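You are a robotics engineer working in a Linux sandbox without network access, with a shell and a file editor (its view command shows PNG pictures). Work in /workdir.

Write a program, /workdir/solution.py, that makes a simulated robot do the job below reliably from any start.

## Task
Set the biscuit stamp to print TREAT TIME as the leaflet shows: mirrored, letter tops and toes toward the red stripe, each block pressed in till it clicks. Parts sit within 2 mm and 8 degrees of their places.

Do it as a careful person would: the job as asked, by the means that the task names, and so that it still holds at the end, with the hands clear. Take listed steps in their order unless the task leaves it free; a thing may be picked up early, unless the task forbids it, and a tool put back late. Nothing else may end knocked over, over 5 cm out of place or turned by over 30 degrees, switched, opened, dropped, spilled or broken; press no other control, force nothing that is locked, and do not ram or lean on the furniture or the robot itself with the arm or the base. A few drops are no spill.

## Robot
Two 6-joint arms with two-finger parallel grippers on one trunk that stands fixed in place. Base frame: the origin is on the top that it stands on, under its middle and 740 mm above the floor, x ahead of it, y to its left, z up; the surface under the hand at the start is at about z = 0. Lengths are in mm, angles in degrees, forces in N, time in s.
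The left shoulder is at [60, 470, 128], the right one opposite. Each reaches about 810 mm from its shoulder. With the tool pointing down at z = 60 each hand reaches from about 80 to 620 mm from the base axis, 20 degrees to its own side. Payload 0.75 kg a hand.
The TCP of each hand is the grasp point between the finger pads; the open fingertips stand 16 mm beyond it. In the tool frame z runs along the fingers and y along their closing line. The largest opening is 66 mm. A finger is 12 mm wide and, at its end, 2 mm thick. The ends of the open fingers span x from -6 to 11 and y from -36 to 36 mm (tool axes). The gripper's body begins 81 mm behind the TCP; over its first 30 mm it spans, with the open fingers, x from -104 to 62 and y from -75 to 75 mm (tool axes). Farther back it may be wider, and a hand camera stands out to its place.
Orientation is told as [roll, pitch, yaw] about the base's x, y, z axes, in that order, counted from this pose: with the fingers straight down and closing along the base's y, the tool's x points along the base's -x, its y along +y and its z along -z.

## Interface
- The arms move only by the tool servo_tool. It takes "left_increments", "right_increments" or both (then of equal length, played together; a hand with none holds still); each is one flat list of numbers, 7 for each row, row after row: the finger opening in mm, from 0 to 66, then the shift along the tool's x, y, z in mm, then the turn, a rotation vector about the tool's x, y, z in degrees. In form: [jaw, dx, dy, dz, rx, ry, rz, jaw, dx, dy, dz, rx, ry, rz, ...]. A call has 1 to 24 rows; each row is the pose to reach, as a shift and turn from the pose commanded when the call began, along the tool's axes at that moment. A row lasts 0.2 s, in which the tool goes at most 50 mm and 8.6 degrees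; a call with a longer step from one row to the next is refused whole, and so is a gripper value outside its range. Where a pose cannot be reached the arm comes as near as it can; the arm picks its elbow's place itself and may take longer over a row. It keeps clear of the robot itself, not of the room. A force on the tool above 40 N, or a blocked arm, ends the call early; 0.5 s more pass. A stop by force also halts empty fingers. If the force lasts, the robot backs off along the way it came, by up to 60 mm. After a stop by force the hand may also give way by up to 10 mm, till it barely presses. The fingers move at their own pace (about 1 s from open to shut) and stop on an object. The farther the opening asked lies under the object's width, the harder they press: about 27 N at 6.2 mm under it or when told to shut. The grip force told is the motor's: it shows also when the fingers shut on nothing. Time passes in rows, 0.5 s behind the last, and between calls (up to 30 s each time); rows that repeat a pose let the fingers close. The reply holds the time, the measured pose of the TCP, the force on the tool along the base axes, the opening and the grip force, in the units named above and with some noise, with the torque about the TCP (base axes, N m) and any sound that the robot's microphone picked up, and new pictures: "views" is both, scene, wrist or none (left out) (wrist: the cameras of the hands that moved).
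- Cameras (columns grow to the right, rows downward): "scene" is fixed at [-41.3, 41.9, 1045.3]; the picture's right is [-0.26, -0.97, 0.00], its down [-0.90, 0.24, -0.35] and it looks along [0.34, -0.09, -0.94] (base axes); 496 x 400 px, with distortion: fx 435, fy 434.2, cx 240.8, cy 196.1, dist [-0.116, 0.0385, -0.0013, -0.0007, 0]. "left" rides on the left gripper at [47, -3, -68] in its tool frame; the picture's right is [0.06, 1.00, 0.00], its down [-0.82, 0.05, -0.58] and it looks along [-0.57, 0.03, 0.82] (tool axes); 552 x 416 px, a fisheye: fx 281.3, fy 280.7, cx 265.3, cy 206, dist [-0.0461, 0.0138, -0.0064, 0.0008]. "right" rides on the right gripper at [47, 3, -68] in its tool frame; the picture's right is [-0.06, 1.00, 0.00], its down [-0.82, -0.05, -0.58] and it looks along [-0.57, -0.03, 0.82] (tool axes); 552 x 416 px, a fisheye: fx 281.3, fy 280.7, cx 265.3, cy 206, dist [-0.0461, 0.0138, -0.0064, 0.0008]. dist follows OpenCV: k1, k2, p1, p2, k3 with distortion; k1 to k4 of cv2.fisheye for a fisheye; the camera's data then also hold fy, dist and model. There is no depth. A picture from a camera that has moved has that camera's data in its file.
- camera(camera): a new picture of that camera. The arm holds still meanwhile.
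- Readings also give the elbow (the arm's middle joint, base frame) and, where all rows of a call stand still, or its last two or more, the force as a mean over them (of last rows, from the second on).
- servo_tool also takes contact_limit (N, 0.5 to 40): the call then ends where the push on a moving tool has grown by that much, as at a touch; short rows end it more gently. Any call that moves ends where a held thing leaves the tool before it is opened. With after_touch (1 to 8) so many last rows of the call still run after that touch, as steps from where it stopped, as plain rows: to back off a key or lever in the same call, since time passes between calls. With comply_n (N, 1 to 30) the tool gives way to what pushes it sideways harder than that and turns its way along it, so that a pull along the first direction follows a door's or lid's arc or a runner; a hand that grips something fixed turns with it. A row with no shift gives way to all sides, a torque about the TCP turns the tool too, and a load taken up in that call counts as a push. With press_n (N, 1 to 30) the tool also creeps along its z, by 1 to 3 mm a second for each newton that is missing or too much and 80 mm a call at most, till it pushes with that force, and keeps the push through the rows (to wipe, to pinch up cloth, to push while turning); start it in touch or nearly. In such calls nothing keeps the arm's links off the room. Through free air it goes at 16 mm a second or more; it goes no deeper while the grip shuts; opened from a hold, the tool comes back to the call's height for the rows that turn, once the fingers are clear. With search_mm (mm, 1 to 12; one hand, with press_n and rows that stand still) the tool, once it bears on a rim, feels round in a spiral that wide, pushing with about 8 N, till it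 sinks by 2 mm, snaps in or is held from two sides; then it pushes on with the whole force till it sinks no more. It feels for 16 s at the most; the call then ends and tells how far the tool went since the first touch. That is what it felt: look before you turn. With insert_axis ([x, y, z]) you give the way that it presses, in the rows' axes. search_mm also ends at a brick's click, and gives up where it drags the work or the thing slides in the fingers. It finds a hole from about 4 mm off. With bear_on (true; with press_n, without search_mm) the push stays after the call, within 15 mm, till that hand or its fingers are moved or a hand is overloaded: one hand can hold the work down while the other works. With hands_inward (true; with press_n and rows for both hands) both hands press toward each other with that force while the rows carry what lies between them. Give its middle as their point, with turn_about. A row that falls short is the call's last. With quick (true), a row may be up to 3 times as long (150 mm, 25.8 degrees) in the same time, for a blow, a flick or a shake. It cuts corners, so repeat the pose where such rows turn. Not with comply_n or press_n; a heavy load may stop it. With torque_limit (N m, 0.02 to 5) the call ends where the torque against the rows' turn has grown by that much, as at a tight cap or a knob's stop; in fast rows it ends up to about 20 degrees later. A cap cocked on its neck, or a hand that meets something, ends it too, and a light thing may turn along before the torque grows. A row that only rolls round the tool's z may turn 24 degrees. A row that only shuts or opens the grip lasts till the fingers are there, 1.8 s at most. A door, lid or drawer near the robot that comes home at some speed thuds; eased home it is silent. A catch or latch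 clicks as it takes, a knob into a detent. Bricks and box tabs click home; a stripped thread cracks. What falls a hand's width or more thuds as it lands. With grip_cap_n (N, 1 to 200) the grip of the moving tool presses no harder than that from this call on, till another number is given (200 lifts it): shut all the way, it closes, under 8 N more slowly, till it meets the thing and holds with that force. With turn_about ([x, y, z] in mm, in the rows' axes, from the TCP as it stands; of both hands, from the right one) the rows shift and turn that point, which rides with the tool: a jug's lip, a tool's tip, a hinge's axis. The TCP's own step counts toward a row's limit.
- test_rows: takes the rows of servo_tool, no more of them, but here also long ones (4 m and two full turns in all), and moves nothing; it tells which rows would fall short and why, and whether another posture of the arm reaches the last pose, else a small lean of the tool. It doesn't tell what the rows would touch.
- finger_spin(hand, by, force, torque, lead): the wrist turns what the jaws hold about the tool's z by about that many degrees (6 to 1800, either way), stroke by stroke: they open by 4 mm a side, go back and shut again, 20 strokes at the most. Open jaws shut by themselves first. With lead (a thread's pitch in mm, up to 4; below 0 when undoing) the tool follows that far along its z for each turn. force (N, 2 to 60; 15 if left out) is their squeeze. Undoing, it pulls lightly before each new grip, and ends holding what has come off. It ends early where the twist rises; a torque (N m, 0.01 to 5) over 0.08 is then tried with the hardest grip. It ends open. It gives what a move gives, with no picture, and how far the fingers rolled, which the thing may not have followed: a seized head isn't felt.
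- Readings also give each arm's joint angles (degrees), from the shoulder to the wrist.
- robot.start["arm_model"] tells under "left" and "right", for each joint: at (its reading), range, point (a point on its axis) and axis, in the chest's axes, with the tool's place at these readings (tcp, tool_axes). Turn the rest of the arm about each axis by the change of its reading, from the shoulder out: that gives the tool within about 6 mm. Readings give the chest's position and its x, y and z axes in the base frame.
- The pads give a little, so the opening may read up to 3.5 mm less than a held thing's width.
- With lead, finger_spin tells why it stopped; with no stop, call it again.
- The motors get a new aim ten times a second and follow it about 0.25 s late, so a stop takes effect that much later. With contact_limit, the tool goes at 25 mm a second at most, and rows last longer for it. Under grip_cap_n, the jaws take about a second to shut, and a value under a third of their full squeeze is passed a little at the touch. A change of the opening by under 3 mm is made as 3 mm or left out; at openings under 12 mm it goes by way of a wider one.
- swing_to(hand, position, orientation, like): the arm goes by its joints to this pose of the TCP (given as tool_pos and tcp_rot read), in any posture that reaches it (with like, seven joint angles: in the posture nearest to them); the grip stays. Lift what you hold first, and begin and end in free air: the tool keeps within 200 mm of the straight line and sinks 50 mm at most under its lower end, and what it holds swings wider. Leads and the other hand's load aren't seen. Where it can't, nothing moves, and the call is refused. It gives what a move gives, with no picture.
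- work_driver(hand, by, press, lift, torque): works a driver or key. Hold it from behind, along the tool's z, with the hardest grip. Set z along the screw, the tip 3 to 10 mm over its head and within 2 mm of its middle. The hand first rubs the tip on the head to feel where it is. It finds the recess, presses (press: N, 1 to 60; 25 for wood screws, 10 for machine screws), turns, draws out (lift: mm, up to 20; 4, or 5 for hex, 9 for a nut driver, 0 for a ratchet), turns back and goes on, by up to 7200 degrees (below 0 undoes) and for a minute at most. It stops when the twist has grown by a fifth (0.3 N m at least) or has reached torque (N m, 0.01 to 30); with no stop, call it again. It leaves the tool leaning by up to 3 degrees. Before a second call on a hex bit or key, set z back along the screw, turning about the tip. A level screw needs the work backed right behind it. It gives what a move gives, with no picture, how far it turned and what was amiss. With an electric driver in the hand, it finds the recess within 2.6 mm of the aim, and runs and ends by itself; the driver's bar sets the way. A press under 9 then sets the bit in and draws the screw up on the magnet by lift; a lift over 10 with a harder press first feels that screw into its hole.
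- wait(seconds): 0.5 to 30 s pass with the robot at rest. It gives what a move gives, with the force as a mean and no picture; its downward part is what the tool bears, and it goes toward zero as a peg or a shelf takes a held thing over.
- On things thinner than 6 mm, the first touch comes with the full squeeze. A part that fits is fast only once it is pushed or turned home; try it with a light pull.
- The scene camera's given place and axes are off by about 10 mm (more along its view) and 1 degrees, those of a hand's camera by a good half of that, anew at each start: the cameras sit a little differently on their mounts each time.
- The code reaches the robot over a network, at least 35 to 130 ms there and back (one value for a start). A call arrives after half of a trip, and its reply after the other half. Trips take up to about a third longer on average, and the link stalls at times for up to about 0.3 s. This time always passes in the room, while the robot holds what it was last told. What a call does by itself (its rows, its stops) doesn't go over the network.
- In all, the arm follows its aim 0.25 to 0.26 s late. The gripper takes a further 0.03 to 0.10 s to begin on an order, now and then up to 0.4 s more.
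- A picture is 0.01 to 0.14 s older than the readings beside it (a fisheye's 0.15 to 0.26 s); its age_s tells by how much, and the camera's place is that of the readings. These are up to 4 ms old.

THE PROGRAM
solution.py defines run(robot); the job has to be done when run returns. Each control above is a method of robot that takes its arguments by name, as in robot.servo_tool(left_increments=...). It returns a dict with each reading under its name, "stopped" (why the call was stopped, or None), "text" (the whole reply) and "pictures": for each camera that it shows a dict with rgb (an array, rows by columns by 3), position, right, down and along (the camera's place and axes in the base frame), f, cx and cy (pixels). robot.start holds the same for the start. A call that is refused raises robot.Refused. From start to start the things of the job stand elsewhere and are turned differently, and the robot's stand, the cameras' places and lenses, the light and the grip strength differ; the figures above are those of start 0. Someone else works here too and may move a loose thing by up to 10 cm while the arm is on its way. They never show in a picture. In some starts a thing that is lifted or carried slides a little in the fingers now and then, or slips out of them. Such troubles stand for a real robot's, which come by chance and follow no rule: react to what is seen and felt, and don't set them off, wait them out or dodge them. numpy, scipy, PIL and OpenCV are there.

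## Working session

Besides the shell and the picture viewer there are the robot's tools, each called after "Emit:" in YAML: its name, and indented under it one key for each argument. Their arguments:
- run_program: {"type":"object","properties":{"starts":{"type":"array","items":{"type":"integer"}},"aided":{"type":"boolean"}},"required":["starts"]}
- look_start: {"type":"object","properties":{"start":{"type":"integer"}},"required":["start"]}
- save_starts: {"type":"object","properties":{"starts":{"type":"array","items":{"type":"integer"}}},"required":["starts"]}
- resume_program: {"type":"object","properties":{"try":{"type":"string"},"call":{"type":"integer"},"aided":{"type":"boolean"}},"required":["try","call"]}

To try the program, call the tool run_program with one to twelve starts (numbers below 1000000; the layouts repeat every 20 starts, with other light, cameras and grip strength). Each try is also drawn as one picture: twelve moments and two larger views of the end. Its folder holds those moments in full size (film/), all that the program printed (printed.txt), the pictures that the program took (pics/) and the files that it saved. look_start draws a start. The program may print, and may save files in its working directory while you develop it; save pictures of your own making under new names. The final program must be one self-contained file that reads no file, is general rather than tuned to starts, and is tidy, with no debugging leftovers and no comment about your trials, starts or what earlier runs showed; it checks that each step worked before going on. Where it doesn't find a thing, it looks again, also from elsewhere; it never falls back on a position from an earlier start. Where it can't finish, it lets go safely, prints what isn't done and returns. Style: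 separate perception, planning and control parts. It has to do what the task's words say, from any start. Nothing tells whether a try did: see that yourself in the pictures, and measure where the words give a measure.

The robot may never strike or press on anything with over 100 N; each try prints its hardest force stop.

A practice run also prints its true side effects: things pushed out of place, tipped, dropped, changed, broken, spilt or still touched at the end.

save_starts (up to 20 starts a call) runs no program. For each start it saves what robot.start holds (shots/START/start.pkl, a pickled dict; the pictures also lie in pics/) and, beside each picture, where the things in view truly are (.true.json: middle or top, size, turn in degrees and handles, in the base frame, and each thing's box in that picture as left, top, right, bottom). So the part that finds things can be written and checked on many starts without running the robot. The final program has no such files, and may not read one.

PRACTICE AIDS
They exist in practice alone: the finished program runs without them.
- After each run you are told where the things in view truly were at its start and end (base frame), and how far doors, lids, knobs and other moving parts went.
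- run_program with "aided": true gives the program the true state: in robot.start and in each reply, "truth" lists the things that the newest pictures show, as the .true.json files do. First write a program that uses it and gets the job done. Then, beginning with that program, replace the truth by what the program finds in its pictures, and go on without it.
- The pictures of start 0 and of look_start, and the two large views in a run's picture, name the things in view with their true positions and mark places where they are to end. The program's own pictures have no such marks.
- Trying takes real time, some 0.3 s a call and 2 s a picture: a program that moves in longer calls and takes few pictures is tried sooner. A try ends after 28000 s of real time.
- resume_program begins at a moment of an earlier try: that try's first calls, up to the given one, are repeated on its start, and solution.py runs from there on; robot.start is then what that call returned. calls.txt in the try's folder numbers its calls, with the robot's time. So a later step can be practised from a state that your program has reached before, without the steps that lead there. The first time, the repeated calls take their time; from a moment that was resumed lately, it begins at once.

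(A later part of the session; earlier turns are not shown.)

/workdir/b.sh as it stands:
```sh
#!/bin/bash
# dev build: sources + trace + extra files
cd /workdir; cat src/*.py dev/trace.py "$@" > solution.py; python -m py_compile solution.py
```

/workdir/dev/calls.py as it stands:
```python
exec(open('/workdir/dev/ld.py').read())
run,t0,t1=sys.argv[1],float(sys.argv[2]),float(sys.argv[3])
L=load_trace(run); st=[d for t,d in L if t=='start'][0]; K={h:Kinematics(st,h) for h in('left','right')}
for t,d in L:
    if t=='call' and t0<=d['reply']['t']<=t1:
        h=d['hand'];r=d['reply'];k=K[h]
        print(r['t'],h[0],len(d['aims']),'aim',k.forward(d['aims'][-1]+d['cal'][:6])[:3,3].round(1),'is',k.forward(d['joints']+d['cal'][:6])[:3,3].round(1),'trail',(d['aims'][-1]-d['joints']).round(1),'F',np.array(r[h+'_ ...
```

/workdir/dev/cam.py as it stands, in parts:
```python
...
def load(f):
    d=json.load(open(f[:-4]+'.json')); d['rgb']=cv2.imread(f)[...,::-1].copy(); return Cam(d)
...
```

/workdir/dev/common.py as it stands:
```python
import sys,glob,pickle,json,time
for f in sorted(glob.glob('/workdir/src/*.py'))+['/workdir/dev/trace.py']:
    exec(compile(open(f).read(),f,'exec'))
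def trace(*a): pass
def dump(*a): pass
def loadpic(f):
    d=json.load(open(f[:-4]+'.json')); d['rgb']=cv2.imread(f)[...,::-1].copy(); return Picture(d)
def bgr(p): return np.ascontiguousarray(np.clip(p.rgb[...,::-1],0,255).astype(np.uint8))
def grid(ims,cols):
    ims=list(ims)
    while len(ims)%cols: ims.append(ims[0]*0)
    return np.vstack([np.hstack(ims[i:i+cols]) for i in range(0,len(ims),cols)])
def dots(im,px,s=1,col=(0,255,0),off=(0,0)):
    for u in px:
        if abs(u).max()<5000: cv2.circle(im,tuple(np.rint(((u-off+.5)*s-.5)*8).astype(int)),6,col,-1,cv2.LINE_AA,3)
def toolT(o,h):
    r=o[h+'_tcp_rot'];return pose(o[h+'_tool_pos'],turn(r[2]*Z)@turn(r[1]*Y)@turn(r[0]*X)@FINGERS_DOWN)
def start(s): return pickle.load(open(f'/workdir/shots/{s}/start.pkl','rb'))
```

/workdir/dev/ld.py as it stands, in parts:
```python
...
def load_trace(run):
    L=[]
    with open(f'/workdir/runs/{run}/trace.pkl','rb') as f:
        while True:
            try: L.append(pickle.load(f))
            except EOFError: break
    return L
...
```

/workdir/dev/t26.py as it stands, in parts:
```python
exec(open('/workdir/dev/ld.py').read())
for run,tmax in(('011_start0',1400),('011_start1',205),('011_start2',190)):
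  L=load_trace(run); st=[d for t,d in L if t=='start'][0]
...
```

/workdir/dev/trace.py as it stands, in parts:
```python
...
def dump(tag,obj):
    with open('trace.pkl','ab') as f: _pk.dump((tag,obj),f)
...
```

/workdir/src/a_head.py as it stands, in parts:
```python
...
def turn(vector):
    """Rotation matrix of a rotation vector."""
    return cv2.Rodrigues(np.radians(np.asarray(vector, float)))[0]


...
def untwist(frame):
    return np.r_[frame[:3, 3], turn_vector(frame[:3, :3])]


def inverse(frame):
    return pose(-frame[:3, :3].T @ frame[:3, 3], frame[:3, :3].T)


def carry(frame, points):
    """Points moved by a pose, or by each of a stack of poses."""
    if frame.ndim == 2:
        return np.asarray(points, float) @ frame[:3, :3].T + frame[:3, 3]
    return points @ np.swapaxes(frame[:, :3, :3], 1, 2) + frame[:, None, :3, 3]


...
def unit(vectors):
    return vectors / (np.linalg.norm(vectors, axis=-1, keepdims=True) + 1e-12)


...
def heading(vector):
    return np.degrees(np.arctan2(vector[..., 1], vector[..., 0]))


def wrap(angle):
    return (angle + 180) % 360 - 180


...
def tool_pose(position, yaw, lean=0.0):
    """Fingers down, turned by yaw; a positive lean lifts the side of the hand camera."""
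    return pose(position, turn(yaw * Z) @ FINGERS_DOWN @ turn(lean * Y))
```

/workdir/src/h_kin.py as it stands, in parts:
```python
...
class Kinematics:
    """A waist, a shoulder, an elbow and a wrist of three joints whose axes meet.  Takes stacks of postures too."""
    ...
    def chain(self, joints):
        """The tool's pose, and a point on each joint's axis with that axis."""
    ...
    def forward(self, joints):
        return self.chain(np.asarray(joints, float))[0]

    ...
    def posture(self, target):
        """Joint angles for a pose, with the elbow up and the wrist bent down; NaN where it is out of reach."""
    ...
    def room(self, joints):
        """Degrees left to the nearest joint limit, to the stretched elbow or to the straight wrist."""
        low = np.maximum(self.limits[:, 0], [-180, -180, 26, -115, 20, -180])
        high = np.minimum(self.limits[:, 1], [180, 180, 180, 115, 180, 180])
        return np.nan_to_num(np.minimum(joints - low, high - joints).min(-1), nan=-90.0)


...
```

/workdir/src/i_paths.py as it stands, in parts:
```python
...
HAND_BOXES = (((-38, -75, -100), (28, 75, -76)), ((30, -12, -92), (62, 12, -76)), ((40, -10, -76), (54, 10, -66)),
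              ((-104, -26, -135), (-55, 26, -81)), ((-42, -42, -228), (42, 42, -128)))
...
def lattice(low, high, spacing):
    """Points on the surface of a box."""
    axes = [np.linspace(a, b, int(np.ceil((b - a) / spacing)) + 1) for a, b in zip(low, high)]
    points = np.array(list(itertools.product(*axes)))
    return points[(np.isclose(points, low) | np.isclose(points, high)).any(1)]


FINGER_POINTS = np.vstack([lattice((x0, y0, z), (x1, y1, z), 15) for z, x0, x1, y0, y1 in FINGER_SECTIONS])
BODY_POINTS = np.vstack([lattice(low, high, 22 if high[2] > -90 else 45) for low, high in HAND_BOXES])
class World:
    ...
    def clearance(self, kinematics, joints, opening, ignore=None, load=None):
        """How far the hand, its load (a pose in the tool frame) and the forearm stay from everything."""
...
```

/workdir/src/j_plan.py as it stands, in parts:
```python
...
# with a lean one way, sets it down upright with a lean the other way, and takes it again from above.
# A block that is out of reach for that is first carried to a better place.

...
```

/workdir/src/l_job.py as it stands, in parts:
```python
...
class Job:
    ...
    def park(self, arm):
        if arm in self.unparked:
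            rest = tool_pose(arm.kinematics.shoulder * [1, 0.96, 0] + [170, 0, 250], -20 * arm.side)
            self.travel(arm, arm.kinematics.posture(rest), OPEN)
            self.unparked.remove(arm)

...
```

```bash
cd /workdir && python dev/calls.py 011_start1 299 330 | cut -c1-260; python - <<'E'
exec(open('/workdir/dev/ld.py').read())
for run in ('011_start0','011_start1','011_start2'):
    L=load_trace(run)
    keys={}
    for t,d in L:
        if t=='call':
            for k in d['reply']:
                keys[k]=keys.get(k,0)+1
            if 'out of reach' in d['reply']['text'] and keys.setdefault('shown',0)<3:
                keys['shown']+=1
                print(run,d['reply']['t'],d['joints'].round(),d['aims'][-1].round(),d['reply']['text'][:600].replace('\n',' | '))
    print(keys)
E
```

```text
299.1 r 4 aim [ 235.8 -108.    99.9] is [ 234.  -110.3   90.7] trail [ 0.1 -0.9 -0.5 -0.4  0.2  0.3] F [ 0.1  1.1 -3.5] op 39.8 {}  
299.9 r 1 aim [ 235.4 -108.2   99. ] is [ 234.  -110.4   91.2] trail [ 0.1 -0.8 -0.5 -0.3  0.1  0.2] F [-0.3  2.  -3.9] op 39.8 {'views': 'wrist'}  
305.0 r 17 aim [ 266.1 -235.5  102.9] is [ 267.2 -235.2  102.1] trail [ 0.3 -0.6  0.5 -0.4 -0.6  0.9] F [5.4 4.2 0. ] op 39.8 {}  
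308.8 r 17 aim [ 251.3 -354.    59.6] is [ 254.1 -344.2   62.3] trail [-1.4 -2.1  1.9 -0.9 -1.2  6.1] F [ 5.9  1.5 -0.2] op 39.8 {}  
309.6 r 2 aim [ 250.2 -356.8   58.2] is [ 254.7 -345.    62.3] trail [-1.8 -2.4  2.4 -1.  -1.1  5.2] F [ 4.6  0.7 -0.3] op 39.8 {}  
311.0 r 4 aim [ 258.2 -343.9  100.4] is [ 256.2 -340.7   97.7] trail [ 0.  -1.4  0.4 -1.  -1.   2.4] F [ 0.4  2.2 -5. ] op 39.8 {}  
314.7 r 12 aim [ 255.3 -382.7  176.8] is [ 255.5 -379.9  171.3] trail [-0.1 -1.4 -0.2 -0.7  0.1  0.5] F [ 0.1  1.  -4.1] op 65.8 {}  
317.7 r 12 aim [ 228.  -454.7  256.7] is [ 231.8 -452.   251.3] trail [-0.2 -1.3 -0.3 -0.5  0.5  0.2] F [ 0.4  0.2 -3.9] op 65.8 {}  
{'stopped': 670, 'text': 670, 't': 670, 'left_tool_pos': 670, 'left_tcp_rot': 670, 'left_force': 670, 'left_moment': 670, 'left_opening': 670, 'left_grasp_force': 670, 'left_joint angles': 670, 'left_elbow': 670, 'right_tool_pos': 670, 'right_tcp_rot': 670, 'right_force': 670, 'right_moment': 670, 'right_opening': 670, 'right_grasp_force': 670, 'right_joint angles': 670, 'right_elbow': 670, "left joints allow a turn about the tool's z of": 607, 'chest position': 670, 'chest axes': 670, "right joints allow a turn about the tool's z of": 63, 'left_mean force': 329, 'right_mean force': 329}
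011_start1 308.8 [ 13. -29. 159.  44.  33. 101.] [ 12. -32. 161.  43.  32. 107.] t: 308.8 | left_tool_pos: [231.7, 448.9, 256.4] | left_tcp_rot: [-1.9, -2.2, -18.5] | left_force: [0.5, 0.4, 0.8] | left_moment: [0.01, -0.01, -0.02] | left_opening: 66.0 | left_grasp_force: 0.0 | left_joint angles: [4.3, -36.1, 0.0, 116.4, 2.4, 98.0, -14.0] | left_elbow: [-68.0, 479.9, 404.9] | right_tool_pos: [251.9, -345.9, 61.5] | right_tcp_rot: [0.6, 33.3, -121.4] | right_force: [5.9, 1.5, -0.2] | right_moment: [-0.02, 0.1, 0.12] | right_opening: 39.8 | right_grasp_force: 0.1 | right_joint angles: [13.3, -29.4, 0.0, 158.8, 44.1, 33.4, 101.0] | right_elbow: [-33.0, -492.0, 418.9] | right hand out of reach, approached as fa
011_start1 309.6 [ 13. -30. 159.  44.  33. 102.] [ 12. -32. 161.  43.  32. 107.] t: 309.6 | left_tool_pos: [231.7, 448.9, 256.4] | left_tcp_rot: [-1.9, -2.2, -18.5] | left_force: [0.9, -1.1, 0.3] | left_moment: [0.01, 0.03, 0.06] | left_opening: 66.0 | left_grasp_force: 0.1 | left_joint angles: [4.3, -36.1, 0.0, 116.4, 2.4, 98.0, -14.0] | left_elbow: [-68.0, 479.9, 404.9] | right_tool_pos: [252.5, -346.9, 61.5] | right_tcp_rot: [0.5, 33.3, -122.3] | right_force: [4.6, 0.7, -0.3] | right_moment: [0.08, 0.12, 0.02] | right_opening: 39.8 | right_grasp_force: 0.0 | right_joint angles: [13.4, -29.6, 0.0, 158.9, 43.8, 33.0, 102.1] | right_elbow: [-33.9, -492.1, 418.1] | right hand out of reach, approached as far
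{'stopped': 164, 'text': 164, 't': 164, 'left_tool_pos': 164, 'left_tcp_rot': 164, 'left_force': 164, 'left_moment': 164, 'left_opening': 164, 'left_grasp_force': 164, 'left_joint angles': 164, 'left_elbow': 164, 'right_tool_pos': 164, 'right_tcp_rot': 164, 'right_force': 164, 'right_moment': 164, 'right_opening': 164, 'right_grasp_force': 164, 'right_joint angles': 164, 'right_elbow': 164, "left joints allow a turn about the tool's z of": 77, 'chest position': 164, 'chest axes': 164, "right joints allow a turn about the tool's z of": 87, 'left_mean force': 64, 'right_mean force': 64, 'the left tool went since the first touch': 1, 'heard': 2, 'the right tool went since the first touch': 1, 'stopped in row 2 (right hand)': 1, 'right hand out of reach, approached as far as the arm can': 2, 'shown': 2}
{'stopped': 249, 'text': 249, 't': 249, 'left_tool_pos': 249, 'left_tcp_rot': 249, 'left_force': 249, 'left_moment': 249, 'left_opening': 249, 'left_grasp_force': 249, 'left_joint angles': 249, 'left_elbow': 249, 'right_tool_pos': 249, 'right_tcp_rot': 249, 'right_force': 249, 'right_moment': 249, 'right_opening': 249, 'right_grasp_force': 249, 'right_joint angles': 249, 'right_elbow': 249, "left joints allow a turn about the tool's z of": 96, 'chest position': 249, 'chest axes': 249, "right joints allow a turn about the tool's z of": 153, 'left_mean force': 97, 'right_mean force': 97, 'the left tool went since the first touch': 2, 'heard': 5, 'stops so far': 146, 'stopped in row 5 (left hand)': 1, 'the right tool went since the first touch': 2, 'stopped in row 2 (right hand)': 1}
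```

```bash
cd /workdir && python - <<'E'
exec(open('/workdir/dev/ld.py').read())
L=load_trace('011_start1')
for t,d in L:
    if t=='call' and 'out of reach' in d['reply']['text']:
        print(d['reply']['text'][560:]); break
L=load_trace('011_start2')
for t,d in L:
    if t=='call' and 'stops so far' in d['reply']:
        last=d
print(last['reply']['text'][560:])
for t,d in L:
    if t=='call' and d['reply'].get('heard'): print(d['reply']['t'],repr(d['reply']['heard']))
E
tail -30 runs/011_start2/out.txt | cut -c1-200; cat runs/011_start2/printed.txt | head -20
```

```text
ight hand out of reach, approached as far as the arm can: row 16 (row 16: the arm would meet the robot's body; short by 8.0 mm and 7.0 degrees)
right joints allow a turn about the tool's z of: [70.0, -270.0]
chest position: [0.1, -0.1, 128.1]
chest axes: [[1.0, 0.0, 0.0], [0.0, 1.0, 0.0], [0.0, 0.0, 1.0]]
ft joints allow a turn about the tool's z of: [160.0, -180.0]
chest position: [0.1, -0.2, 127.9]
chest axes: [[1.0, 0.0, 0.0], [0.0, 1.0, 0.0], [0.0, 0.0, 1.0]]
stops so far: 1, the hardest at 41 N
209.1 'snap'
305.7 'snap'
385.3 'snap'
393.2 'pop'
479.7 'snap'
416   held [ 4.26 -0.24 15.74] moved [ 1.67 -0.08  1.62] [ 0.01  0.74 -0.2 ] rating 1.58 0.81
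416   glyph ('M', False) [(0.9, 'M', 0), (0.66, 'M', 1)] e 0.93
416   identify [ 142.95 -153.15] inverted [ 143.   -145.55   22.16] -0.19 whole False
416   identify [170.45 -78.15] flat [160.77 -67.88  20.5 ] -1.0 whole False
419   at [-0.51  0.67  0.4 ] 0.44 F [0.3 0.3 3.6] op 22.8 32.7
422 -- 3 set 9 sure 0 unsure  cpu 41
422 PLAN left upright M [145.95 -67.92  26.5 ] width 24.0 lean 0 yaw -180 fail 0
433   refit [145.81 -67.78  27.09] moved [-0.13  0.14  0.59] 0.91 rating 0.8 0.82
433   glyph ('M', False) [(0.88, 'M', 0), (0.73, 'M', 1)] e 0.92
433   identify [ 50.68 -33.75] flat [ 24.67 -23.86   8.44] 0.07 whole False
433   identify [110.68  43.75] flat [105.38  56.05   8.8 ] -0.04 whole False
439   at [ 0.13  0.95 -0.42] 0.09 F [-0.8  6.9 -1. ] op 39.8 0.1
440   at [ 0.44  0.76 -0.27] 0.12 F [-0.1 -1.6  1.2] op 22.8 33.1
441 -- 3 set 8 sure 0 unsure held cpu 43
442   held [ 2.84  0.31 13.7 ] moved [-0.21  0.31  0.97] [ 0.1  -0.45  0.16] rating 1.8 0.91
442   glyph ('M', False) [(0.92, 'M', 0), (0.74, 'M', 1)] e 0.86
454   held [ 2.89  0.32 13.81] moved [0.06 0.   0.11] [-0.22 -0.37  0.17] rating 1.49 0.84
454   glyph ('M', False) [(0.93, 'M', 0), (0.74, 'M', 1)] e 0.87
454   bar [ 1.46 -0.41 -0.55  0.34  0.11  0.44] 0.98 107
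454   at [0.29 0.26 0.15] 0.19 F [-0.3  1.1  2.6] op 22.8 32.8
456   at [0.46 0.33 0.33] 0.08 F [ 0.8 -1.1  2.6] op 22.8 32.4
459   at [ 0.49 -0.9   1.42] 0.42 F [ 1.  -1.5  2.1] op 22.8 33.0
460   at [ 0.42 -0.04 -0.21] 0.34 F [ 0.5 -0.1  2.1] op 22.8 33.1
477   at [ 0.6  -0.54  0.87] 0.27 F [-5.7  9.7 11.9] op 22.8 33.0
480    ! None snap 
480   at [ 1.01 -0.93 -1.17] 0.63 F [-7.3 14.  29.4] op 22.8 33.1
483   bar [ 1.66  0.35 -0.44  0.04  0.25  0.03] 0.92 100
483 SEAT 2 M ('M', False) [(0.93, 'M', 0), (0.74, 'M', 1)] clicked True
483 -- 4 set 8 sure 0 unsure  cpu 43
483 PLAN left flat None [396.03 205.99  20.32] width 24.0 lean -40 yaw -269 fail 0
Giving up: row 2 steps farther than a row can; nothing moved.
Not done: no block has clicked into pocket 1 (paw), 4 (I), 5 (T), 7 (T), 9 (E), 10 (R), 11 (T), 12 (paw).
```

```bash
cd /workdir && cat dev/t25.py; cat dev/t22.py; python - <<'E'
exec(open('/workdir/dev/ld.py').read())
k=Kinematics(start(0),'right')
q=np.array([13.3,-29.4,158.8,44.1,33.4,101.0])
tool,p,a=k.chain(q)
print(tool[:3,3],p.round(),k.limits)
for e in (140,145,150,155,159):
    q[2]=e; tool,p,a=k.chain(q); print(e,np.linalg.norm(p[4]-p[1]).round(),(p[4]-p[1]).round())
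for run in ('011_start0','011_start1','011_start2'):
    L=load_trace(run)
    J=np.array([d['joints'] for t,d in L if t=='call']); print(J.min(0).round(),J.max(0).round())
    print(J[J[:,2]>140].round()[::3][:12])
E
```

```text
exec(open('/workdir/dev/common.py').read())
for s in range(20):
    class R: start=start(s)
    j=Job(R); W=j.world; th=json.load(open(f'shots/{s}/pics/000_scene.true.json'))['things']
    W.bar=W.board=level_pose(*[t for t in th if t['name']=='stamp bar'][0]['centre'][:2],-90)
    for b in [t for t in th if t['name']=='type block']:
        h=b['foot_top_z'][1]-b['foot_top_z'][0]; r='flat' if h<20 else 'on edge' if b['tilt']==90 else 'upright' if b['tilt']<45 else 'inverted'
        out=''
        for yaw in range(0,180,15):
            o=Block(pose([*b['centre'][:2],b['foot_top_z'][0]+RESTS[r][1]],turn(yaw*Z)@RESTS[r][0]),True); W.blocks=[o]
            ok=False
            for g in [*grasps(j.arms,o.frame),*grasps(j.arms,o.frame,True)]:
                T=g.tool(o.frame)
                if effort(g.arm,T,0)<np.inf and has_room(W,g,T,o)[0]: ok=True;break
            out+='.' if ok else 'X'
        if 'X' in out: print(s,b['centre'],b['foot_top_z'],carry(inverse(W.bar),b['centre']),out)
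# dry run of the planner on the true layouts
exec(open('/workdir/dev/common.py').read())
rng=np.random.default_rng(0)
for s in map(int,sys.argv[1:]):
    class R: start=start(s)
    j=Job(R); W=j.world; th=json.load(open(f'shots/{s}/pics/000_scene.true.json'))['things']
    W.bar=W.board=level_pose(*[t for t in th if t['name']=='stamp bar'][0]['centre'][:2],-90)
    gl=list(rng.permutation(ROW))
    for b in [t for t in th if t['name']=='type block']:
        h=b['foot_top_z'][1]-b['foot_top_z'][0]; r='flat' if h<20 else 'on edge' if b['tilt']==90 else 'upright' if b['tilt']<45 else 'inverted'
        o=Block(pose([*b['centre'][:2],b['foot_top_z'][0]+RESTS[r][1]],turn(rng.uniform(0,360)*Z)@RESTS[r][0]),True); o.true=gl.pop(); W.blocks.append(o)
    def at(a,T): 
        q=a.kinematics.posture(T);q0=a.joints; p=route(W,a.kinematics,a.joints,q,40,load); a.joints=q
        global rows,noroute
        if p is None: noroute+=1; print("noroute",a.hand,q0,q,W.clearance(a.kinematics,np.array([q0,q]),40,load=load))
        else: rows+=len(p)
    def park(a): at(a,tool_pose(a.kinematics.shoulder*[1,.96,0]+[170,0,250],-20*a.side))
    rows=noroute=0;load=None
    for a in j.arms: park(a)
    t0=time.time();log='';act=None
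    for k in range(60):
        plan=plan_grasp(W,j.arms,W.blocks)
        if not plan: break
        b,g=plan;a=g.arm;load=None
        if act not in(None,a): park(act)
        act=a;T=g.tool(b.frame);at(a,shifted(T,HOVER*Z));W.blocks.remove(b);load=g.hold
        if unit((inverse(g.hold)@a.told_mount)[:3,3])[2]>.55: b.glyph=b.true
        pk=b.glyph and plan_pocket(W,g,b.glyph)
        if pk: at(a,shifted(g.tool(W.bar@pk[1]),30*Z));W.filled.add(pk[0]);log+=f'{a.hand[0].upper()}{pk[0]} '
        else:
            sd=plan_set_down(W,j.arms,g,b,a.tool)
            if sd is None: log+='NOPLACE';break
            at(a,shifted(sd.tool,HOVER*Z));log+=a.hand[0]+('t' if rest_of(sd.frame)!=rest_of(b.frame) else 'm')+('z' if g.width==25 else '')+f'{np.degrees(np.arcsin(T[2,0])):.0f}'+('' if sd.onward else '?')+',';b.frame=sd.frame;W.blocks.append(b)
    print(s,len(W.filled),k,'moves',rows,'rows',noroute,'noroute',round(time.time()-t0),'s',log,[b.position for b in W.blocks])
[ 251.97 -345.91   61.37] [[  60. -470.   80.]
 [  60. -470.  128.]
 [ -33. -492.  419.]
 [ 118. -456.  292.]
 [ 193. -438.  228.]
 [ 224. -390.  141.]] [[-175.  175.]
 [-104.   70.]
 [   2.  178.]
 [-175.  175.]
 [-105.  126.]
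 [-175.  175.]]
140 262.0 [180.  43. 185.]
145 238.0 [170.  40. 161.]
150 213.0 [158.  38. 138.]
155 189.0 [145.  34. 116.]
159 168.0 [132.  31.  99.]
[   4.  -36.   49.  -34.   48. -102.] [ 87.  47. 147.  42. 106. 153.]
[[ 52. -32. 147.  -6.  52.  15.]
 [ 70. -27. 144. -10.  48.  32.]]
[   2.  -37.   36.  -71.   31. -167.] [ 85.  49. 159.  48. 110. 152.]
[[ 62. -26. 143.  13.  51. -43.]
 [ 28. -31. 147.   6.  49. -12.]
 [ 54. -14. 155. -66.  36. 115.]
 [ 54. -10. 156. -70.  35. 121.]
 [ 13. -29. 159.  44.  33. 101.]]
[   5.  -42.   54.  -54.   37. -132.] [ 87.  43. 146.  83. 104. 165.]
[[  55.  -23.  141.  -12.   50.   42.]
 [  27.   -8.  145.   63.   39. -109.]
 [  27.   -2.  146.   71.   38. -120.]
 [  84.   -5.  145.  -48.   57.  129.]
 [  81.   -7.  144.  -50.   59.  129.]
 [  80.   -2.  146.  -54.   54.  135.]
 [  80.   -7.  144.  -49.   59.  128.]]
```

```bash
cd /workdir && cat > dev/x_self.py <<'E'
def run(robot):
    job=Job(robot); arm=job.arms[1]; k=arm.kinematics
    job.park(job.arms[0]); job.park(arm)
    rng=np.random.default_rng(0); out=[]
    for n in range(420):
        while True:
            T=tool_pose(k.shoulder*[1,1,0]+turn(rng.uniform(-10,70)*Z)@X*rng.uniform(110,330)+[0,0,rng.choice([25,25,50,80,140])],rng.uniform(-180,180),rng.choice([0,-20,20,-40,32,40,-48,-15]))
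            q=k.posture(T)
            if k.room(q)>2 and q[2]>132 and job.world.clearance(k,q,40)[0]>-10: break
        path=np.linspace(arm.joints,q,13)[1:]
        base=inverse(k.forward(arm.aim))
        rows=[float(v) for a in path for v in (40,*untwist(base@k.forward(a)))]
        try: r=robot.test_rows(right_increments=rows); txt=r['text']
        except robot.Refused as e: txt='REFUSED '+str(e)
        out.append((path,txt))
    dump('self',out)
E
./b.sh dev/x_self.py
```

```text
(no output)
```

Emit:
run_program:
  starts: [0]

```text
start 0: the program ran to its end; ended at 57 s after 422 calls; force stops 0; side effects: none; picture: runs/012_start0/film.png
truly, at the start (base frame, mm): type block middle [446.0, -52.0, 21.0], turned -149.0 degrees; type block middle [403.0, 10.0, 21.0], turned 113.0 degrees; type block middle [394.0, -268.0, 21.0], turned 1.0 degrees; type block middle [367.0, 103.0, 21.0], turned 33.0 degrees; type block middle [180.0, 254.0, 21.0], turned 111.0 degrees; type block middle [200.0, -301.0, 21.0], turned -86.0 degrees; type block middle [201.0, -91.0, 21.0], turned -170.0 degrees; type block middle [150.0, -158.0, 12.0], turned -176.0 degrees; type block middle [330.0, -329.0, 21.0], turned -27.0 degrees; type block middle [418.0, 92.0, 21.0], turned 159.0 degrees; type block middle [434.0, -153.0, 21.0], turned 45.0 degrees; type block middle [344.0, -29.0, 21.0], turned 177.0 degrees; stamp bar middle [283.0, -20.0, 28.0], turned -90.0 degrees; stamp parts board middle [335.0, -20.0, 10.0], turned -90.0 degrees; stamp leaflet middle [625.0, -243.0, 133.0], turned -88.0 degrees; carton leaflet middle [681.0, 310.0, 133.0], turned 90.0 degrees
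truly, at the end (base frame, mm): type block middle [446.0, -52.0, 21.0], turned -149.0 degrees; type block middle [403.0, 10.0, 21.0], turned 113.0 degrees; type block middle [394.0, -268.0, 21.0], turned 1.0 degrees; type block middle [367.0, 103.0, 21.0], turned 33.0 degrees; type block middle [180.0, 254.0, 21.0], turned 111.0 degrees; type block middle [200.0, -301.0, 21.0], turned -86.0 degrees; type block middle [201.0, -91.0, 21.0], turned -170.0 degrees; type block middle [150.0, -158.0, 12.0], turned -176.0 degrees; type block middle [330.0, -329.0, 21.0], turned -27.0 degrees; type block middle [418.0, 92.0, 21.0], turned 159.0 degrees; type block middle [434.0, -153.0, 21.0], turned 45.0 degrees; type block middle [344.0, -29.0, 21.0], turned 177.0 degrees
```

```bash
cd /workdir && cat > dev/t26.py <<'E'
exec(open('/workdir/dev/ld.py').read())
import re,collections
out=[d for t,d in load_trace('012_start0') if t=='self'][0]
k=Kinematics(start(0),'right')
print(collections.Counter(re.sub(r'[-\d.]+','#',t)[:150] for p,t in out).most_common(8))
good=[];bad=[]
for path,txt in out:
    m=re.search(r'rows? (\d+)',txt) if 'short' in txt and 'body' in txt else None
    if m: n=int(m.group(1))-1; bad.append(path[n]); good+=list(path[:n])
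    elif 'REFUSED' not in txt and 'short by' not in txt: good+=list(path)
good=np.array(good);bad=np.array(bad);print(len(good),len(bad))
print([t for p,t in out if 'body' in t][:3])
pickle.dump((good,bad),open('dev/self.pkl','wb'))
print(bad[np.argsort(bad[:,2])][:30].round())
E
python dev/t26.py
```

```text
[('every row is in reach', 334), ("right hand would fall short: row # (row #: the arm would meet the robot's body; short by # mm and # degrees; no clear posture reaches the last pose fr", 36), ("right hand would fall short: row #, # (row #: the arm would meet the robot's body; short by # mm and # degrees; no clear posture reaches the last pose", 23), ("right hand would fall short: row #, #, # (row #: the arm would meet the robot's body; short by # mm and # degrees; no clear posture reaches the last p", 14), ('right hand would fall short: row # (row #: joint # at its end (# is at the shoulder); short by # mm and # degrees; another posture of the arm reaches ', 7), ('right hand would fall short: row #, # (row #: joint # at its end (# is at the shoulder); short by # mm and # degrees; another posture of the arm reach', 3), ("right hand would fall short: row #, #, #, # (row #: the arm would meet the robot's body; short by # mm and # degrees; no clear posture reaches the las", 2), ("right hand would fall short: row #, #, #, #, # (row #: the arm would meet the robot's body; short by # mm and # degrees; no clear posture reaches the ", 1)]
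4783 76
["right hand would fall short: row 11, 12 (row 11: the arm would meet the robot's body; short by 7.0 mm and 2.0 degrees; no clear posture reaches the last pose from here)", "right hand would fall short: row 10, 11, 12 (row 10: the arm would meet the robot's body; short by 13.0 mm and 9.0 degrees; no clear posture reaches the last pose from here)", "right hand would fall short: row 12 (row 12: the arm would meet the robot's body; short by 14.0 mm and 8.0 degrees; no clear posture reaches the last pose from here; it does with the tool turned by [2.0, 14.0, -4.0] degrees about the base axes)"]
[[  36.   -3.  136.   11.   86. -143.]
 [  43.    9.  139.   16.   78. -169.]
 [  12.   -7.  139.   -3.   88.   -4.]
 [  36.    9.  140.  -21.   77.  166.]
 [  56.  -11.  140.  -17.   80.  104.]
 [ -11.  -12.  140.   12.   87.   12.]
 [  71.  -12.  143.  -18.   79.  130.]
 [  12.   -7.  143.   18.   75. -138.]
 [  10.  -15.  143.   24.   82. -138.]
 [  20.   -2.  143.  -19.   73.  -18.]
 [  96.  -16.  143.  -21.   83.  139.]
 [  15.  -20.  144.   13.   83.   18.]
 [ -26.  -13.  144.   18.   74.   22.]
 [  26.  -22.  145.   -9.   76.  158.]
 [  40.   -8.  145.    5.   72.    4.]
 [  56.  -23.  146.  -10.   70.  111.]
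 [   7.   -5.  147.   31.   73. -135.]
 [  39.   -5.  147.   18.   67.   21.]
 [  49.  -16.  147.  -27.   75.  -30.]
 [  13.  -26.  147.  -10.   73.  124.]
 [ -46.  -11.  147.   29.   74. -123.]
 [ -12.  -20.  148.    6.   68.   10.]
 [ 104.   -8.  148.  -30.   77.  142.]
 [  78.  -29.  148.   -6.   75.  159.]
 [  16.  -21.  148.   15.   64. -121.]
 [  33.  -37.  149.    0.   68.   62.]
 [   4.  -18.  149.    9.   61. -141.]
 [   8.  -18.  150.  -13.   58.  126.]
 [  34.  -34.  150.   -0.   64. -116.]
 [   4.  -13.  150.   31.   68.   22.]]
```

```bash
cd /workdir && cat > dev/t27.py <<'E'
exec(open('/workdir/dev/ld.py').read())
good,bad=pickle.load(open('dev/self.pkl','rb'))
k=Kinematics(start(0),'right')
j=Job(type('R',(),dict(start=start(0))))
def feats(Q):
    T,P,A=k.chain(Q)
    pts=carry(T,BODY_POINTS)
    a,b=P[:,1:2],P[:,2:3]
    t=np.clip(((pts-a)*(b-a)).sum(-1)/((b-a)**2).sum(-1),0,1)
    d=np.linalg.norm(pts-a-t[...,None]*(b-a),axis=-1)
    return d.min(1), j.world.clearance(k,Q,40), T
g,gc,gT=feats(good); b,bc,bT=feats(bad)
print('bad dist',np.sort(b[bc>0]).round()); print('n bad w/ clearance<0',(bc<=0).sum())
print('good',np.sort(g[gc>0])[:60].round())
print(np.c_[bad,b,bc][bc>0].round())
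q=np.array([[13.3,-29.4,158.8,44.1,33.4,101.0]]);print(feats(q)[:2])
print(np.c_[good,g,gc][(gc>0)&(good[:,2]>152)].round()[:40])
E
python dev/t27.py; python - <<'E'
exec(open('/workdir/dev/ld.py').read())
out=[d for t,d in load_trace('012_start0') if t=='self'][0]
for p,t in out:
    if 'at its end' in t: print(p[-1].round(),t[28:200])
E
```

```text
bad dist [ 60.  69.  70.  72.  76.  77.  77.  78.  78.  78.  79.  79.  79.  79.  79.  79.  79.  81.  82.  82.  82.  82.  83.  83.  84.  86.  87.  87.  87.  87.  88.  88.  89.
  89.  89.  89.  89.  90.  90.  92.  93.  93.  93.  94.  94.  95.  96.  96.  98.  98.  98.  99. 100. 102. 105. 105. 106. 106. 107. 109. 112. 114. 114. 115. 118.]
n bad w/ clearance<0 11
good [59. 66. 70. 70. 70. 71. 71. 72. 72. 73. 74. 75. 76. 76. 76. 77. 77. 77. 78. 78. 79. 79. 80. 80. 80. 80. 80. 81. 82. 82. 82. 82. 82. 82. 82. 82. 82. 83. 83. 83. 83. 83.
 84. 84. 84. 84. 85. 85. 85. 85. 85. 85. 85. 85. 85. 85. 86. 86. 86. 86.]
[[  20.   -2.  143.  -19.   73.  -18.  118.   14.]
 [  36.   -3.  136.   11.   86. -143.  115.   41.]
 [  26.  -15.  151.  -15.   54.  135.   89.    7.]
 [  43.    9.  139.   16.   78. -169.   98.    8.]
 [  -2.  -21.  152.   16.   56. -117.   87.   19.]
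 [  10.  -15.  143.   24.   82. -138.   93.   22.]
 [  58.  -33.  153.    0.   61. -132.   69.    0.]
 [  96.  -16.  143.  -21.   83.  139.   87.   15.]
 [   8.  -18.  150.  -13.   58.  126.   88.   20.]
 [   6.  -33.  158.   24.   48.  -80.   79.   11.]
 [  32.  -30.  151.    0.   59.  -60.   82.   13.]
 [ -25.   -8.  151.   35.   65.   26.   93.   23.]
 [   4.  -13.  150.   31.   68.   22.   87.   18.]
 [   7.   -5.  147.   31.   73. -135.   99.   26.]
 [ -12.  -20.  148.    6.   68.   10.   98.   21.]
 [  80.   -8.  164.  -68.   53.  150.   90.    8.]
 [   4.  -18.  149.    9.   61. -141.   90.   22.]
 [  42.  -24.  152.  -19.   54.  101.   93.   25.]
 [  71.  -12.  143.  -18.   79.  130.   95.   26.]
 [ -11.  -12.  140.   12.   87.   12.  114.   37.]
 [  26.  -24.  153.   24.   57. -114.   89.   21.]
 [  54.  -23.  151.  -19.   62.  -45.   83.   15.]
 [ -46.  -11.  147.   29.   74. -123.   94.   26.]
 [ -16.  -19.  161.   59.   26.   83.   86.   11.]
 [  13.  -26.  147.  -10.   73.  124.   77.    1.]
 [  40.   -8.  145.    5.   72.    4.  106.    8.]
 [ -21.  -19.  161.   54.   37.   70.   96.   11.]
 [ 107.  -20.  160.  -45.   61.  133.   72.    1.]
 [  87.  -12.  160.  -61.   47.  -46.  106.   12.]
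 [  11.  -28.  160.   37.   22.  123.   78.    7.]
 [  16.  -21.  148.   15.   64. -121.   89.   19.]
 [ -17.  -22.  151.   15.   60. -127.   82.   14.]
 [  56.  -11.  140.  -17.   80.  104.  112.   45.]
 [  66.  -24.  156.    0.   48.   28.   98.    9.]
 [  12.   -7.  143.   18.   75. -138.  100.   20.]
 [  22.  -40.  153.    0.   67.  -36.   82.    9.]
 [  78.  -29.  148.   -6.   75.  159.   60.    1.]
 [  49.  -16.  147.  -27.   75.  -30.   89.   20.]
 [  15.  -29.  153.   17.   56.  -86.   78.    9.]
 [ -12.  -18.  155.   38.   64. -123.   79.   10.]
 [  62.  -25.  156.  -24.   54.  -62.   81.   13.]
 [  20.  -29.  156.    0.   53.   28.   88.   20.]
 [ -17.  -26.  153.   18.   55. -102.   87.   19.]
 [  39.   -5.  147.   18.   67.   21.  107.    7.]
 [  90.  -19.  156.  -35.   58.  -43.   79.   11.]
 [ 104.   -8.  148.  -30.   77.  142.   83.   16.]
 [   8.  -27.  157.   26.   50.   70.   79.   11.]
 [  31.  -32.  156.   23.   51.   78.   78.   10.]
 [  77.  -26.  157.  -25.   53.  -65.   76.    8.]
 [  15.  -20.  144.   13.   83.   18.  105.   27.]
 [ -27.  -16.  153.   25.   52. -124.   96.    7.]
 [  82.  -14.  164.  -63.   56.  136.   84.    9.]
 [  26.  -22.  145.   -9.   76.  158.   79.   10.]
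 [  37.  -14.  151.  -22.   54.  131.   94.    7.]
 [  62.  -38.  167.   -5.   31.   11.   79.    3.]
 [  56.  -23.  146.  -10.   70.  111.   92.   19.]
 [  36.    9.  140.  -21.   77.  166.  105.    8.]
 [   6.  -24.  159.   29.   40.  -88.   89.    7.]
 [ 104.  -21.  166.  -64.   55.  136.   77.    4.]
 [ -26.  -13.  144.   18.   74.   22.  109.   27.]
 [  44.  -16.  164.  -56.   50.  137.   82.    1.]
 [  17.  -23.  159.  -18.   27. -141.   70.    1.]
 [  63.  -28.  155.  -19.   53.   95.   79.   10.]
 [  12.   -7.  139.   -3.   88.   -4.  114.   37.]
 [  -8.    1.  153.   48.   63. -153.  102.    8.]]
(array([85.28]), array([16.55]))
[[  41.  -21.  154.   -0.   47. -145.   79.    9.]
 [  44.  -42.  152.    2.   55.   -8.  100.   25.]
 [  48.  -43.  156.    2.   50.   -7.   90.   20.]
 [  53.  -43.  160.    2.   45.   -6.   82.   14.]
 [  57.  -44.  163.    2.   41.   -5.   76.    7.]
 [  19.  -47.  154.    9.   43.  -17.  113.   40.]
 [  20.  -48.  158.   10.   37.  -17.  106.   35.]
 [  22.  -49.  162.   11.   31.  -17.  102.   19.]
 [  23.  -50.  166.   12.   25.  -17.   84.    1.]
 [  31.  -36.  153.   12.   49.  -33.  108.   38.]
 [  33.  -36.  157.   13.   44.  -35.  101.   28.]
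 [  36.  -37.  160.   14.   39.  -37.   95.   12.]
 [  22.  -13.  154.   72.   50. -124.  127.   49.]
 [  24.  -11.  158.   78.   45. -133.  114.   33.]
 [ -28.  -10.  153.   63.   45. -121.  134.   26.]
 [ -31.   -8.  156.   69.   41. -130.  122.    7.]
 [   6.  -33.  155.   22.   52.  -74.   90.   19.]
 [  30.  -36.  153.    8.   53.  -27.   99.   28.]
 [  32.  -36.  157.    8.   48.  -28.   89.   21.]
 [  35.  -36.  161.    9.   43.  -29.   81.   11.]
 [  38.  -26.  155.   25.   45.  101.   96.   27.]
 [  -1.  -39.  154.   -3.   50.   11.  100.   29.]
 [  45.  -53.  152.  -37.   84.   90.   78.    6.]
 [  49.  -54.  156.  -40.   83.   99.   66.    4.]
 [  22.  -41.  153.   20.   62.  -71.   86.    6.]
 [  33.  -31.  154.   12.   41.  -31.  121.   42.]
 [  36.  -30.  157.   13.   36.  -32.  116.   32.]
 [  51.  -52.  155.  -40.   61.   75.  107.   23.]
 [  21.  -23.  153.  -15.   40.   44.  128.   22.]
 [  22.  -21.  156.  -16.   34.   50.  113.    7.]
 [  73.  -16.  153.  -61.   58.  126.  124.   50.]
 [  50.  -17.  153.   13.   32.  -38.  128.    7.]
 [  61.  -15.  153.  -51.   64.  109.  107.   38.]
 [  68.  -13.  157.  -56.   61.  122.   98.   30.]
 [  74.  -11.  161.  -62.   57.  136.   95.   21.]
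 [  34.  -40.  152.   19.   60.  -67.   93.   13.]
 [  37.  -40.  155.   21.   57.  -72.   82.    6.]
 [  27.  -17.  153.  -22.   44.   96.  105.    7.]
 [  55.  -16.  153.   11.   24.  -21.  133.    7.]
 [  83.  -32.  154.  -39.   65.   87.   96.   19.]]
[ -6. -30. 147.   0.  63. 159.]  row 12 (row 12: joint 6 at its end (1 is at the shoulder); short by 2.0 mm and 26.0 degrees; another posture of the arm reaches the last pose)
[ -6. -12. 133.   0.  59. 155.]  row 12 (row 12: joint 6 at its end (1 is at the shoulder); short by 2.0 mm and 29.0 degrees; another posture of the arm reaches the last pose)
[  6.  -8. 144.  -3.  59. 171.]  row 12 (row 12: joint 6 at its end (1 is at the shoulder); short by 2.0 mm and 16.0 degrees; another posture of the arm reaches the last pose)
[  71.  -10.  146.  -46.   23. -109.]  row 11, 12 (row 11: joint 6 at its end (1 is at the shoulder); short by 6.0 mm and 42.0 degrees; another posture of the arm reaches the last pose)
[ 94.  -0. 147. -69.  40. -53.]  row 12 (row 12: joint 6 at its end (1 is at the shoulder); short by 12.0 mm and 71.0 degrees; another posture of the arm reaches the last pose)
[  70.  -20.  134.  -30.   46. -121.]  row 12 (row 12: joint 6 at its end (1 is at the shoulder); short by 5.0 mm and 40.0 degrees; another posture of the arm reaches the last pose)
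[  41.   -4.  141.   -6.   23. -168.]  row 12 (row 12: joint 6 at its end (1 is at the shoulder); short by 2.0 mm and 9.0 degrees; another posture of the arm reaches the last pose)
[  43.  -37.  158.   -7.   27. -168.]  row 11, 12 (row 11: joint 6 at its end (1 is at the shoulder); short by 2.0 mm and 15.0 degrees; another posture of the arm reaches the last pose)
[  75.   -9.  133.  -18.   42. -130.]  row 12 (row 12: joint 6 at its end (1 is at the shoulder); short by 6.0 mm and 40.0 degrees; another posture of the arm reaches the last pose)
[  52.   -0.  133.   -0.   47. -167.]  row 11, 12 (row 11: joint 6 at its end (1 is at the shoulder); short by 4.0 mm and 30.0 degrees; another posture of the arm reaches the last pose)
```

```bash
cd /workdir && cat > dev/t27.py <<'E'
exec(open('/workdir/dev/ld.py').read())
good,bad=pickle.load(open('dev/self.pkl','rb'))
k=Kinematics(start(0),'right')
j=Job(type('R',(),dict(start=start(0))))
good=good[good[:,2]>128]
good=good[j.world.clearance(k,good,40)>2]; bad=bad[j.world.clearance(k,bad,40)>2]
(gT,gP,_),(bT,bP,_)=k.chain(good),k.chain(bad)
res=[]
for d in range(0,240,10):
  for x in (-40,-20,0,20):
    for h in list(range(-120,100,10))+[None]:
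        def f(T):
            p=carry(T,np.array([[x,0,-d]]))[:,0]-k.shoulder
            return np.linalg.norm(p[:,:2],axis=1) if h is None else np.linalg.norm(p-[0,0,h],axis=1)
        g,b=f(gT),f(bT); th=np.sort(b)[-3]
        res.append(((g<th).sum(),d,x,h,th.round(),np.sort(b)[-3:].round(),np.sort(g)[:3].round()))
res.sort(key=lambda r:r[0]); print(len(good),len(bad))
for r in res[:8]: print(r)
E
python dev/t27.py
```

```text
3069 59
(np.int64(93), 60, -20, -80, np.float64(190.0), array([190., 193., 200.]), array([158., 165., 166.]))
(np.int64(94), 60, -20, -70, np.float64(187.0), array([187., 191., 196.]), array([156., 162., 162.]))
(np.int64(100), 60, -20, -100, np.float64(199.0), array([199., 201., 209.]), array([164., 171., 172.]))
(np.int64(103), 50, -20, -100, np.float64(195.0), array([195., 201., 202.]), array([160., 166., 166.]))
(np.int64(106), 60, -20, -110, np.float64(204.0), array([204., 207., 214.]), array([167., 175., 176.]))
(np.int64(108), 60, -20, -90, np.float64(195.0), array([195., 195., 204.]), array([160., 168., 169.]))
(np.int64(116), 50, -20, -90, np.float64(192.0), array([192., 197., 198.]), array([158., 163., 164.]))
(np.int64(116), 70, -20, -70, np.float64(192.0), array([192., 193., 202.]), array([158., 166., 166.]))
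```

```bash
cd /workdir && cat > dev/t27.py <<'E'
exec(open('/workdir/dev/ld.py').read())
good,bad=pickle.load(open('dev/self.pkl','rb'))
k=Kinematics(start(0),'right')
j=Job(type('R',(),dict(start=start(0))))
good=good[good[:,2]>128]
good=good[j.world.clearance(k,good,40)>2]; bad=bad[j.world.clearance(k,bad,40)>2]
(gT,gP,_),(bT,bP,_)=k.chain(good),k.chain(bad)
res=[]
f_=FINGER_POINTS+20*Y
sets={'fing':np.vstack([f_,f_*[1,-1,1]]),'body':BODY_POINTS}
for i,b in enumerate(HAND_BOXES): sets[f'box{i}']=lattice(*b,22)
sets['tip']=np.array([[0,0,0.]])
for z in (-20,-40,-60,-80,-100,-130,-160): sets[f'z{z}']=np.array([[0,0,z]],float)
for name,pts in sets.items():
  for h in list(range(-140,100,20))+[None,'up']:
   for back in (0,-30,-60):
    def f(T,P):
        p=carry(T,pts)-k.shoulder
        if h=='up':
            a=(P[:,2]-P[:,1])[:,None]; t=np.clip((p*a).sum(-1)/(a*a).sum(-1),0,1); return np.linalg.norm(p-t[...,None]*a,axis=-1).min(1)
        p=p-[back,0,0]
        return np.linalg.norm(p[...,:2],axis=-1).min(1) if h is None else np.linalg.norm(p-[0,0,h],axis=-1).min(1)
    g,b=f(gT,gP),f(bT,bP); th=np.sort(b)[-3]
    res.append(((g<th).sum(),name,h,back,th.round(),np.sort(b)[-3:].round(),np.sort(g)[:3].round()))
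res.sort(key=lambda r:r[0]); print(len(good),len(bad))
for r in res[:8]: print(r)
def rep(T,Q):
    p=T[:,:3,3]-k.shoulder
    rad=unit(p*[1,1,0])
    return np.c_[np.linalg.norm(p[:,:2],axis=1),T[:,2,3],np.degrees(np.arcsin((T[:,:3,2]*rad).sum(1))),wrap(heading(T[:,:3,0])-heading(rad)),Q[:,2],Q[:,4]].round()
print(rep(bT,bad)[np.argsort(-rep(bT,bad)[:,0])][:25])
E
python dev/t27.py
```

```text
3069 59
(np.int64(101), 'fing', -140, 0, np.float64(155.0), array([155., 176., 201.]), array([116., 117., 122.]))
(np.int64(108), 'fing', -120, 0, np.float64(146.0), array([146., 168., 191.]), array([112., 114., 118.]))
(np.int64(111), 'fing', -100, 0, np.float64(139.0), array([139., 162., 183.]), array([112., 113., 115.]))
(np.int64(145), 'z-40', -140, 0, np.float64(208.0), array([208., 222., 235.]), array([168., 171., 172.]))
(np.int64(147), 'fing', -80, 0, np.float64(134.0), array([134., 158., 177.]), array([110., 112., 113.]))
(np.int64(154), 'fing', -140, -30, np.float64(182.0), array([182., 203., 223.]), array([130., 140., 141.]))
(np.int64(156), 'z-40', -120, 0, np.float64(199.0), array([199., 216., 228.]), array([157., 163., 163.]))
(np.int64(162), 'z-60', -120, -60, np.float64(254.0), array([254., 270., 278.]), array([207., 207., 213.]))
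[[ 235.   50.   31.   14.  160.   22.]
 [ 229.   25.   28.   26.  161.   26.]
 [ 210.   25.   26.  -47.  160.   47.]
 [ 209.   25.   24.   39.  161.   37.]
 [ 197.   25.   32.  136.  164.   53.]
 [ 194.   50.   36.  142.  166.   55.]
 [ 193.   40.   33.  148.  164.   56.]
 [ 187.   25.   14. -109.  153.   63.]
 [ 183.   25.   14. -134.  159.   40.]
 [ 176.   50.    4.  107.  152.   54.]
 [ 176.   57.   13.   69.  156.   51.]
 [ 173.   50.   14. -137.  158.   48.]
 [ 172.   25.    2.  -95.  153.   52.]
 [ 169.   40.   10.   70.  157.   50.]
 [ 169.   50.    4. -106.  153.   55.]
 [ 169.   50.    5. -104.  153.   57.]
 [ 169.   25.   -2.   85.  151.   54.]
 [ 168.   52.   12. -126.  155.   64.]
 [ 167.   38.    3.   95.  151.   65.]
 [ 166.   50.    6.  114.  155.   53.]
 [ 165.   25.   20.  176.  167.   31.]
 [ 163.   40.    6.  -79.  156.   54.]
 [ 163.   57.    5. -122.  153.   56.]
 [ 163.   39.   10.  -78.  156.   58.]
 [ 163.   25.   -5.   71.  151.   54.]]
```

```bash
cd /workdir && cat > dev/t27.py <<'E'
exec(open('/workdir/dev/ld.py').read())
good,bad=pickle.load(open('dev/self.pkl','rb'))
k=Kinematics(start(0),'right')
j=Job(type('R',(),dict(start=start(0))))
good=good[good[:,2]>128]
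good=good[j.world.clearance(k,good,40)>2]; bad=bad[j.world.clearance(k,bad,40)>2]
im=np.full((600,1200,3),255,np.uint8)
for Q,col in ((good,(0,160,0)),(bad,(0,0,255))):
    T=k.forward(Q); r=np.linalg.norm((T[:,:3,3]-k.shoulder)[:,:2],axis=1)
    for q,rr,t in zip(Q,r,T):
        cv2.circle(im,(int((q[2]-125)*12),int(590-q[4]*np.cos(np.radians(q[3]))*5)),2 if Q is good else 3,col,-1)
        cv2.circle(im,(int(600+(rr-100)*3),int(590-t[2,3]*2.2)),2 if Q is good else 3,col,-1)
for e in range(130,175,10): cv2.putText(im,str(e),((e-125)*12,595),0,.4,(0,0,0))
for e in range(20,120,20): cv2.putText(im,str(e),(0,590-e*5),0,.4,(0,0,0))
for e in range(100,300,20): cv2.putText(im,str(e),(600+(e-100)*3,595),0,.4,(0,0,0))
for e in range(50,260,50): cv2.putText(im,str(e),(600,int(590-e*2.2)),0,.4,(0,0,0))
cv2.imwrite('v/self.png',im)
E
python dev/t27.py
```

```text
(no output)
```

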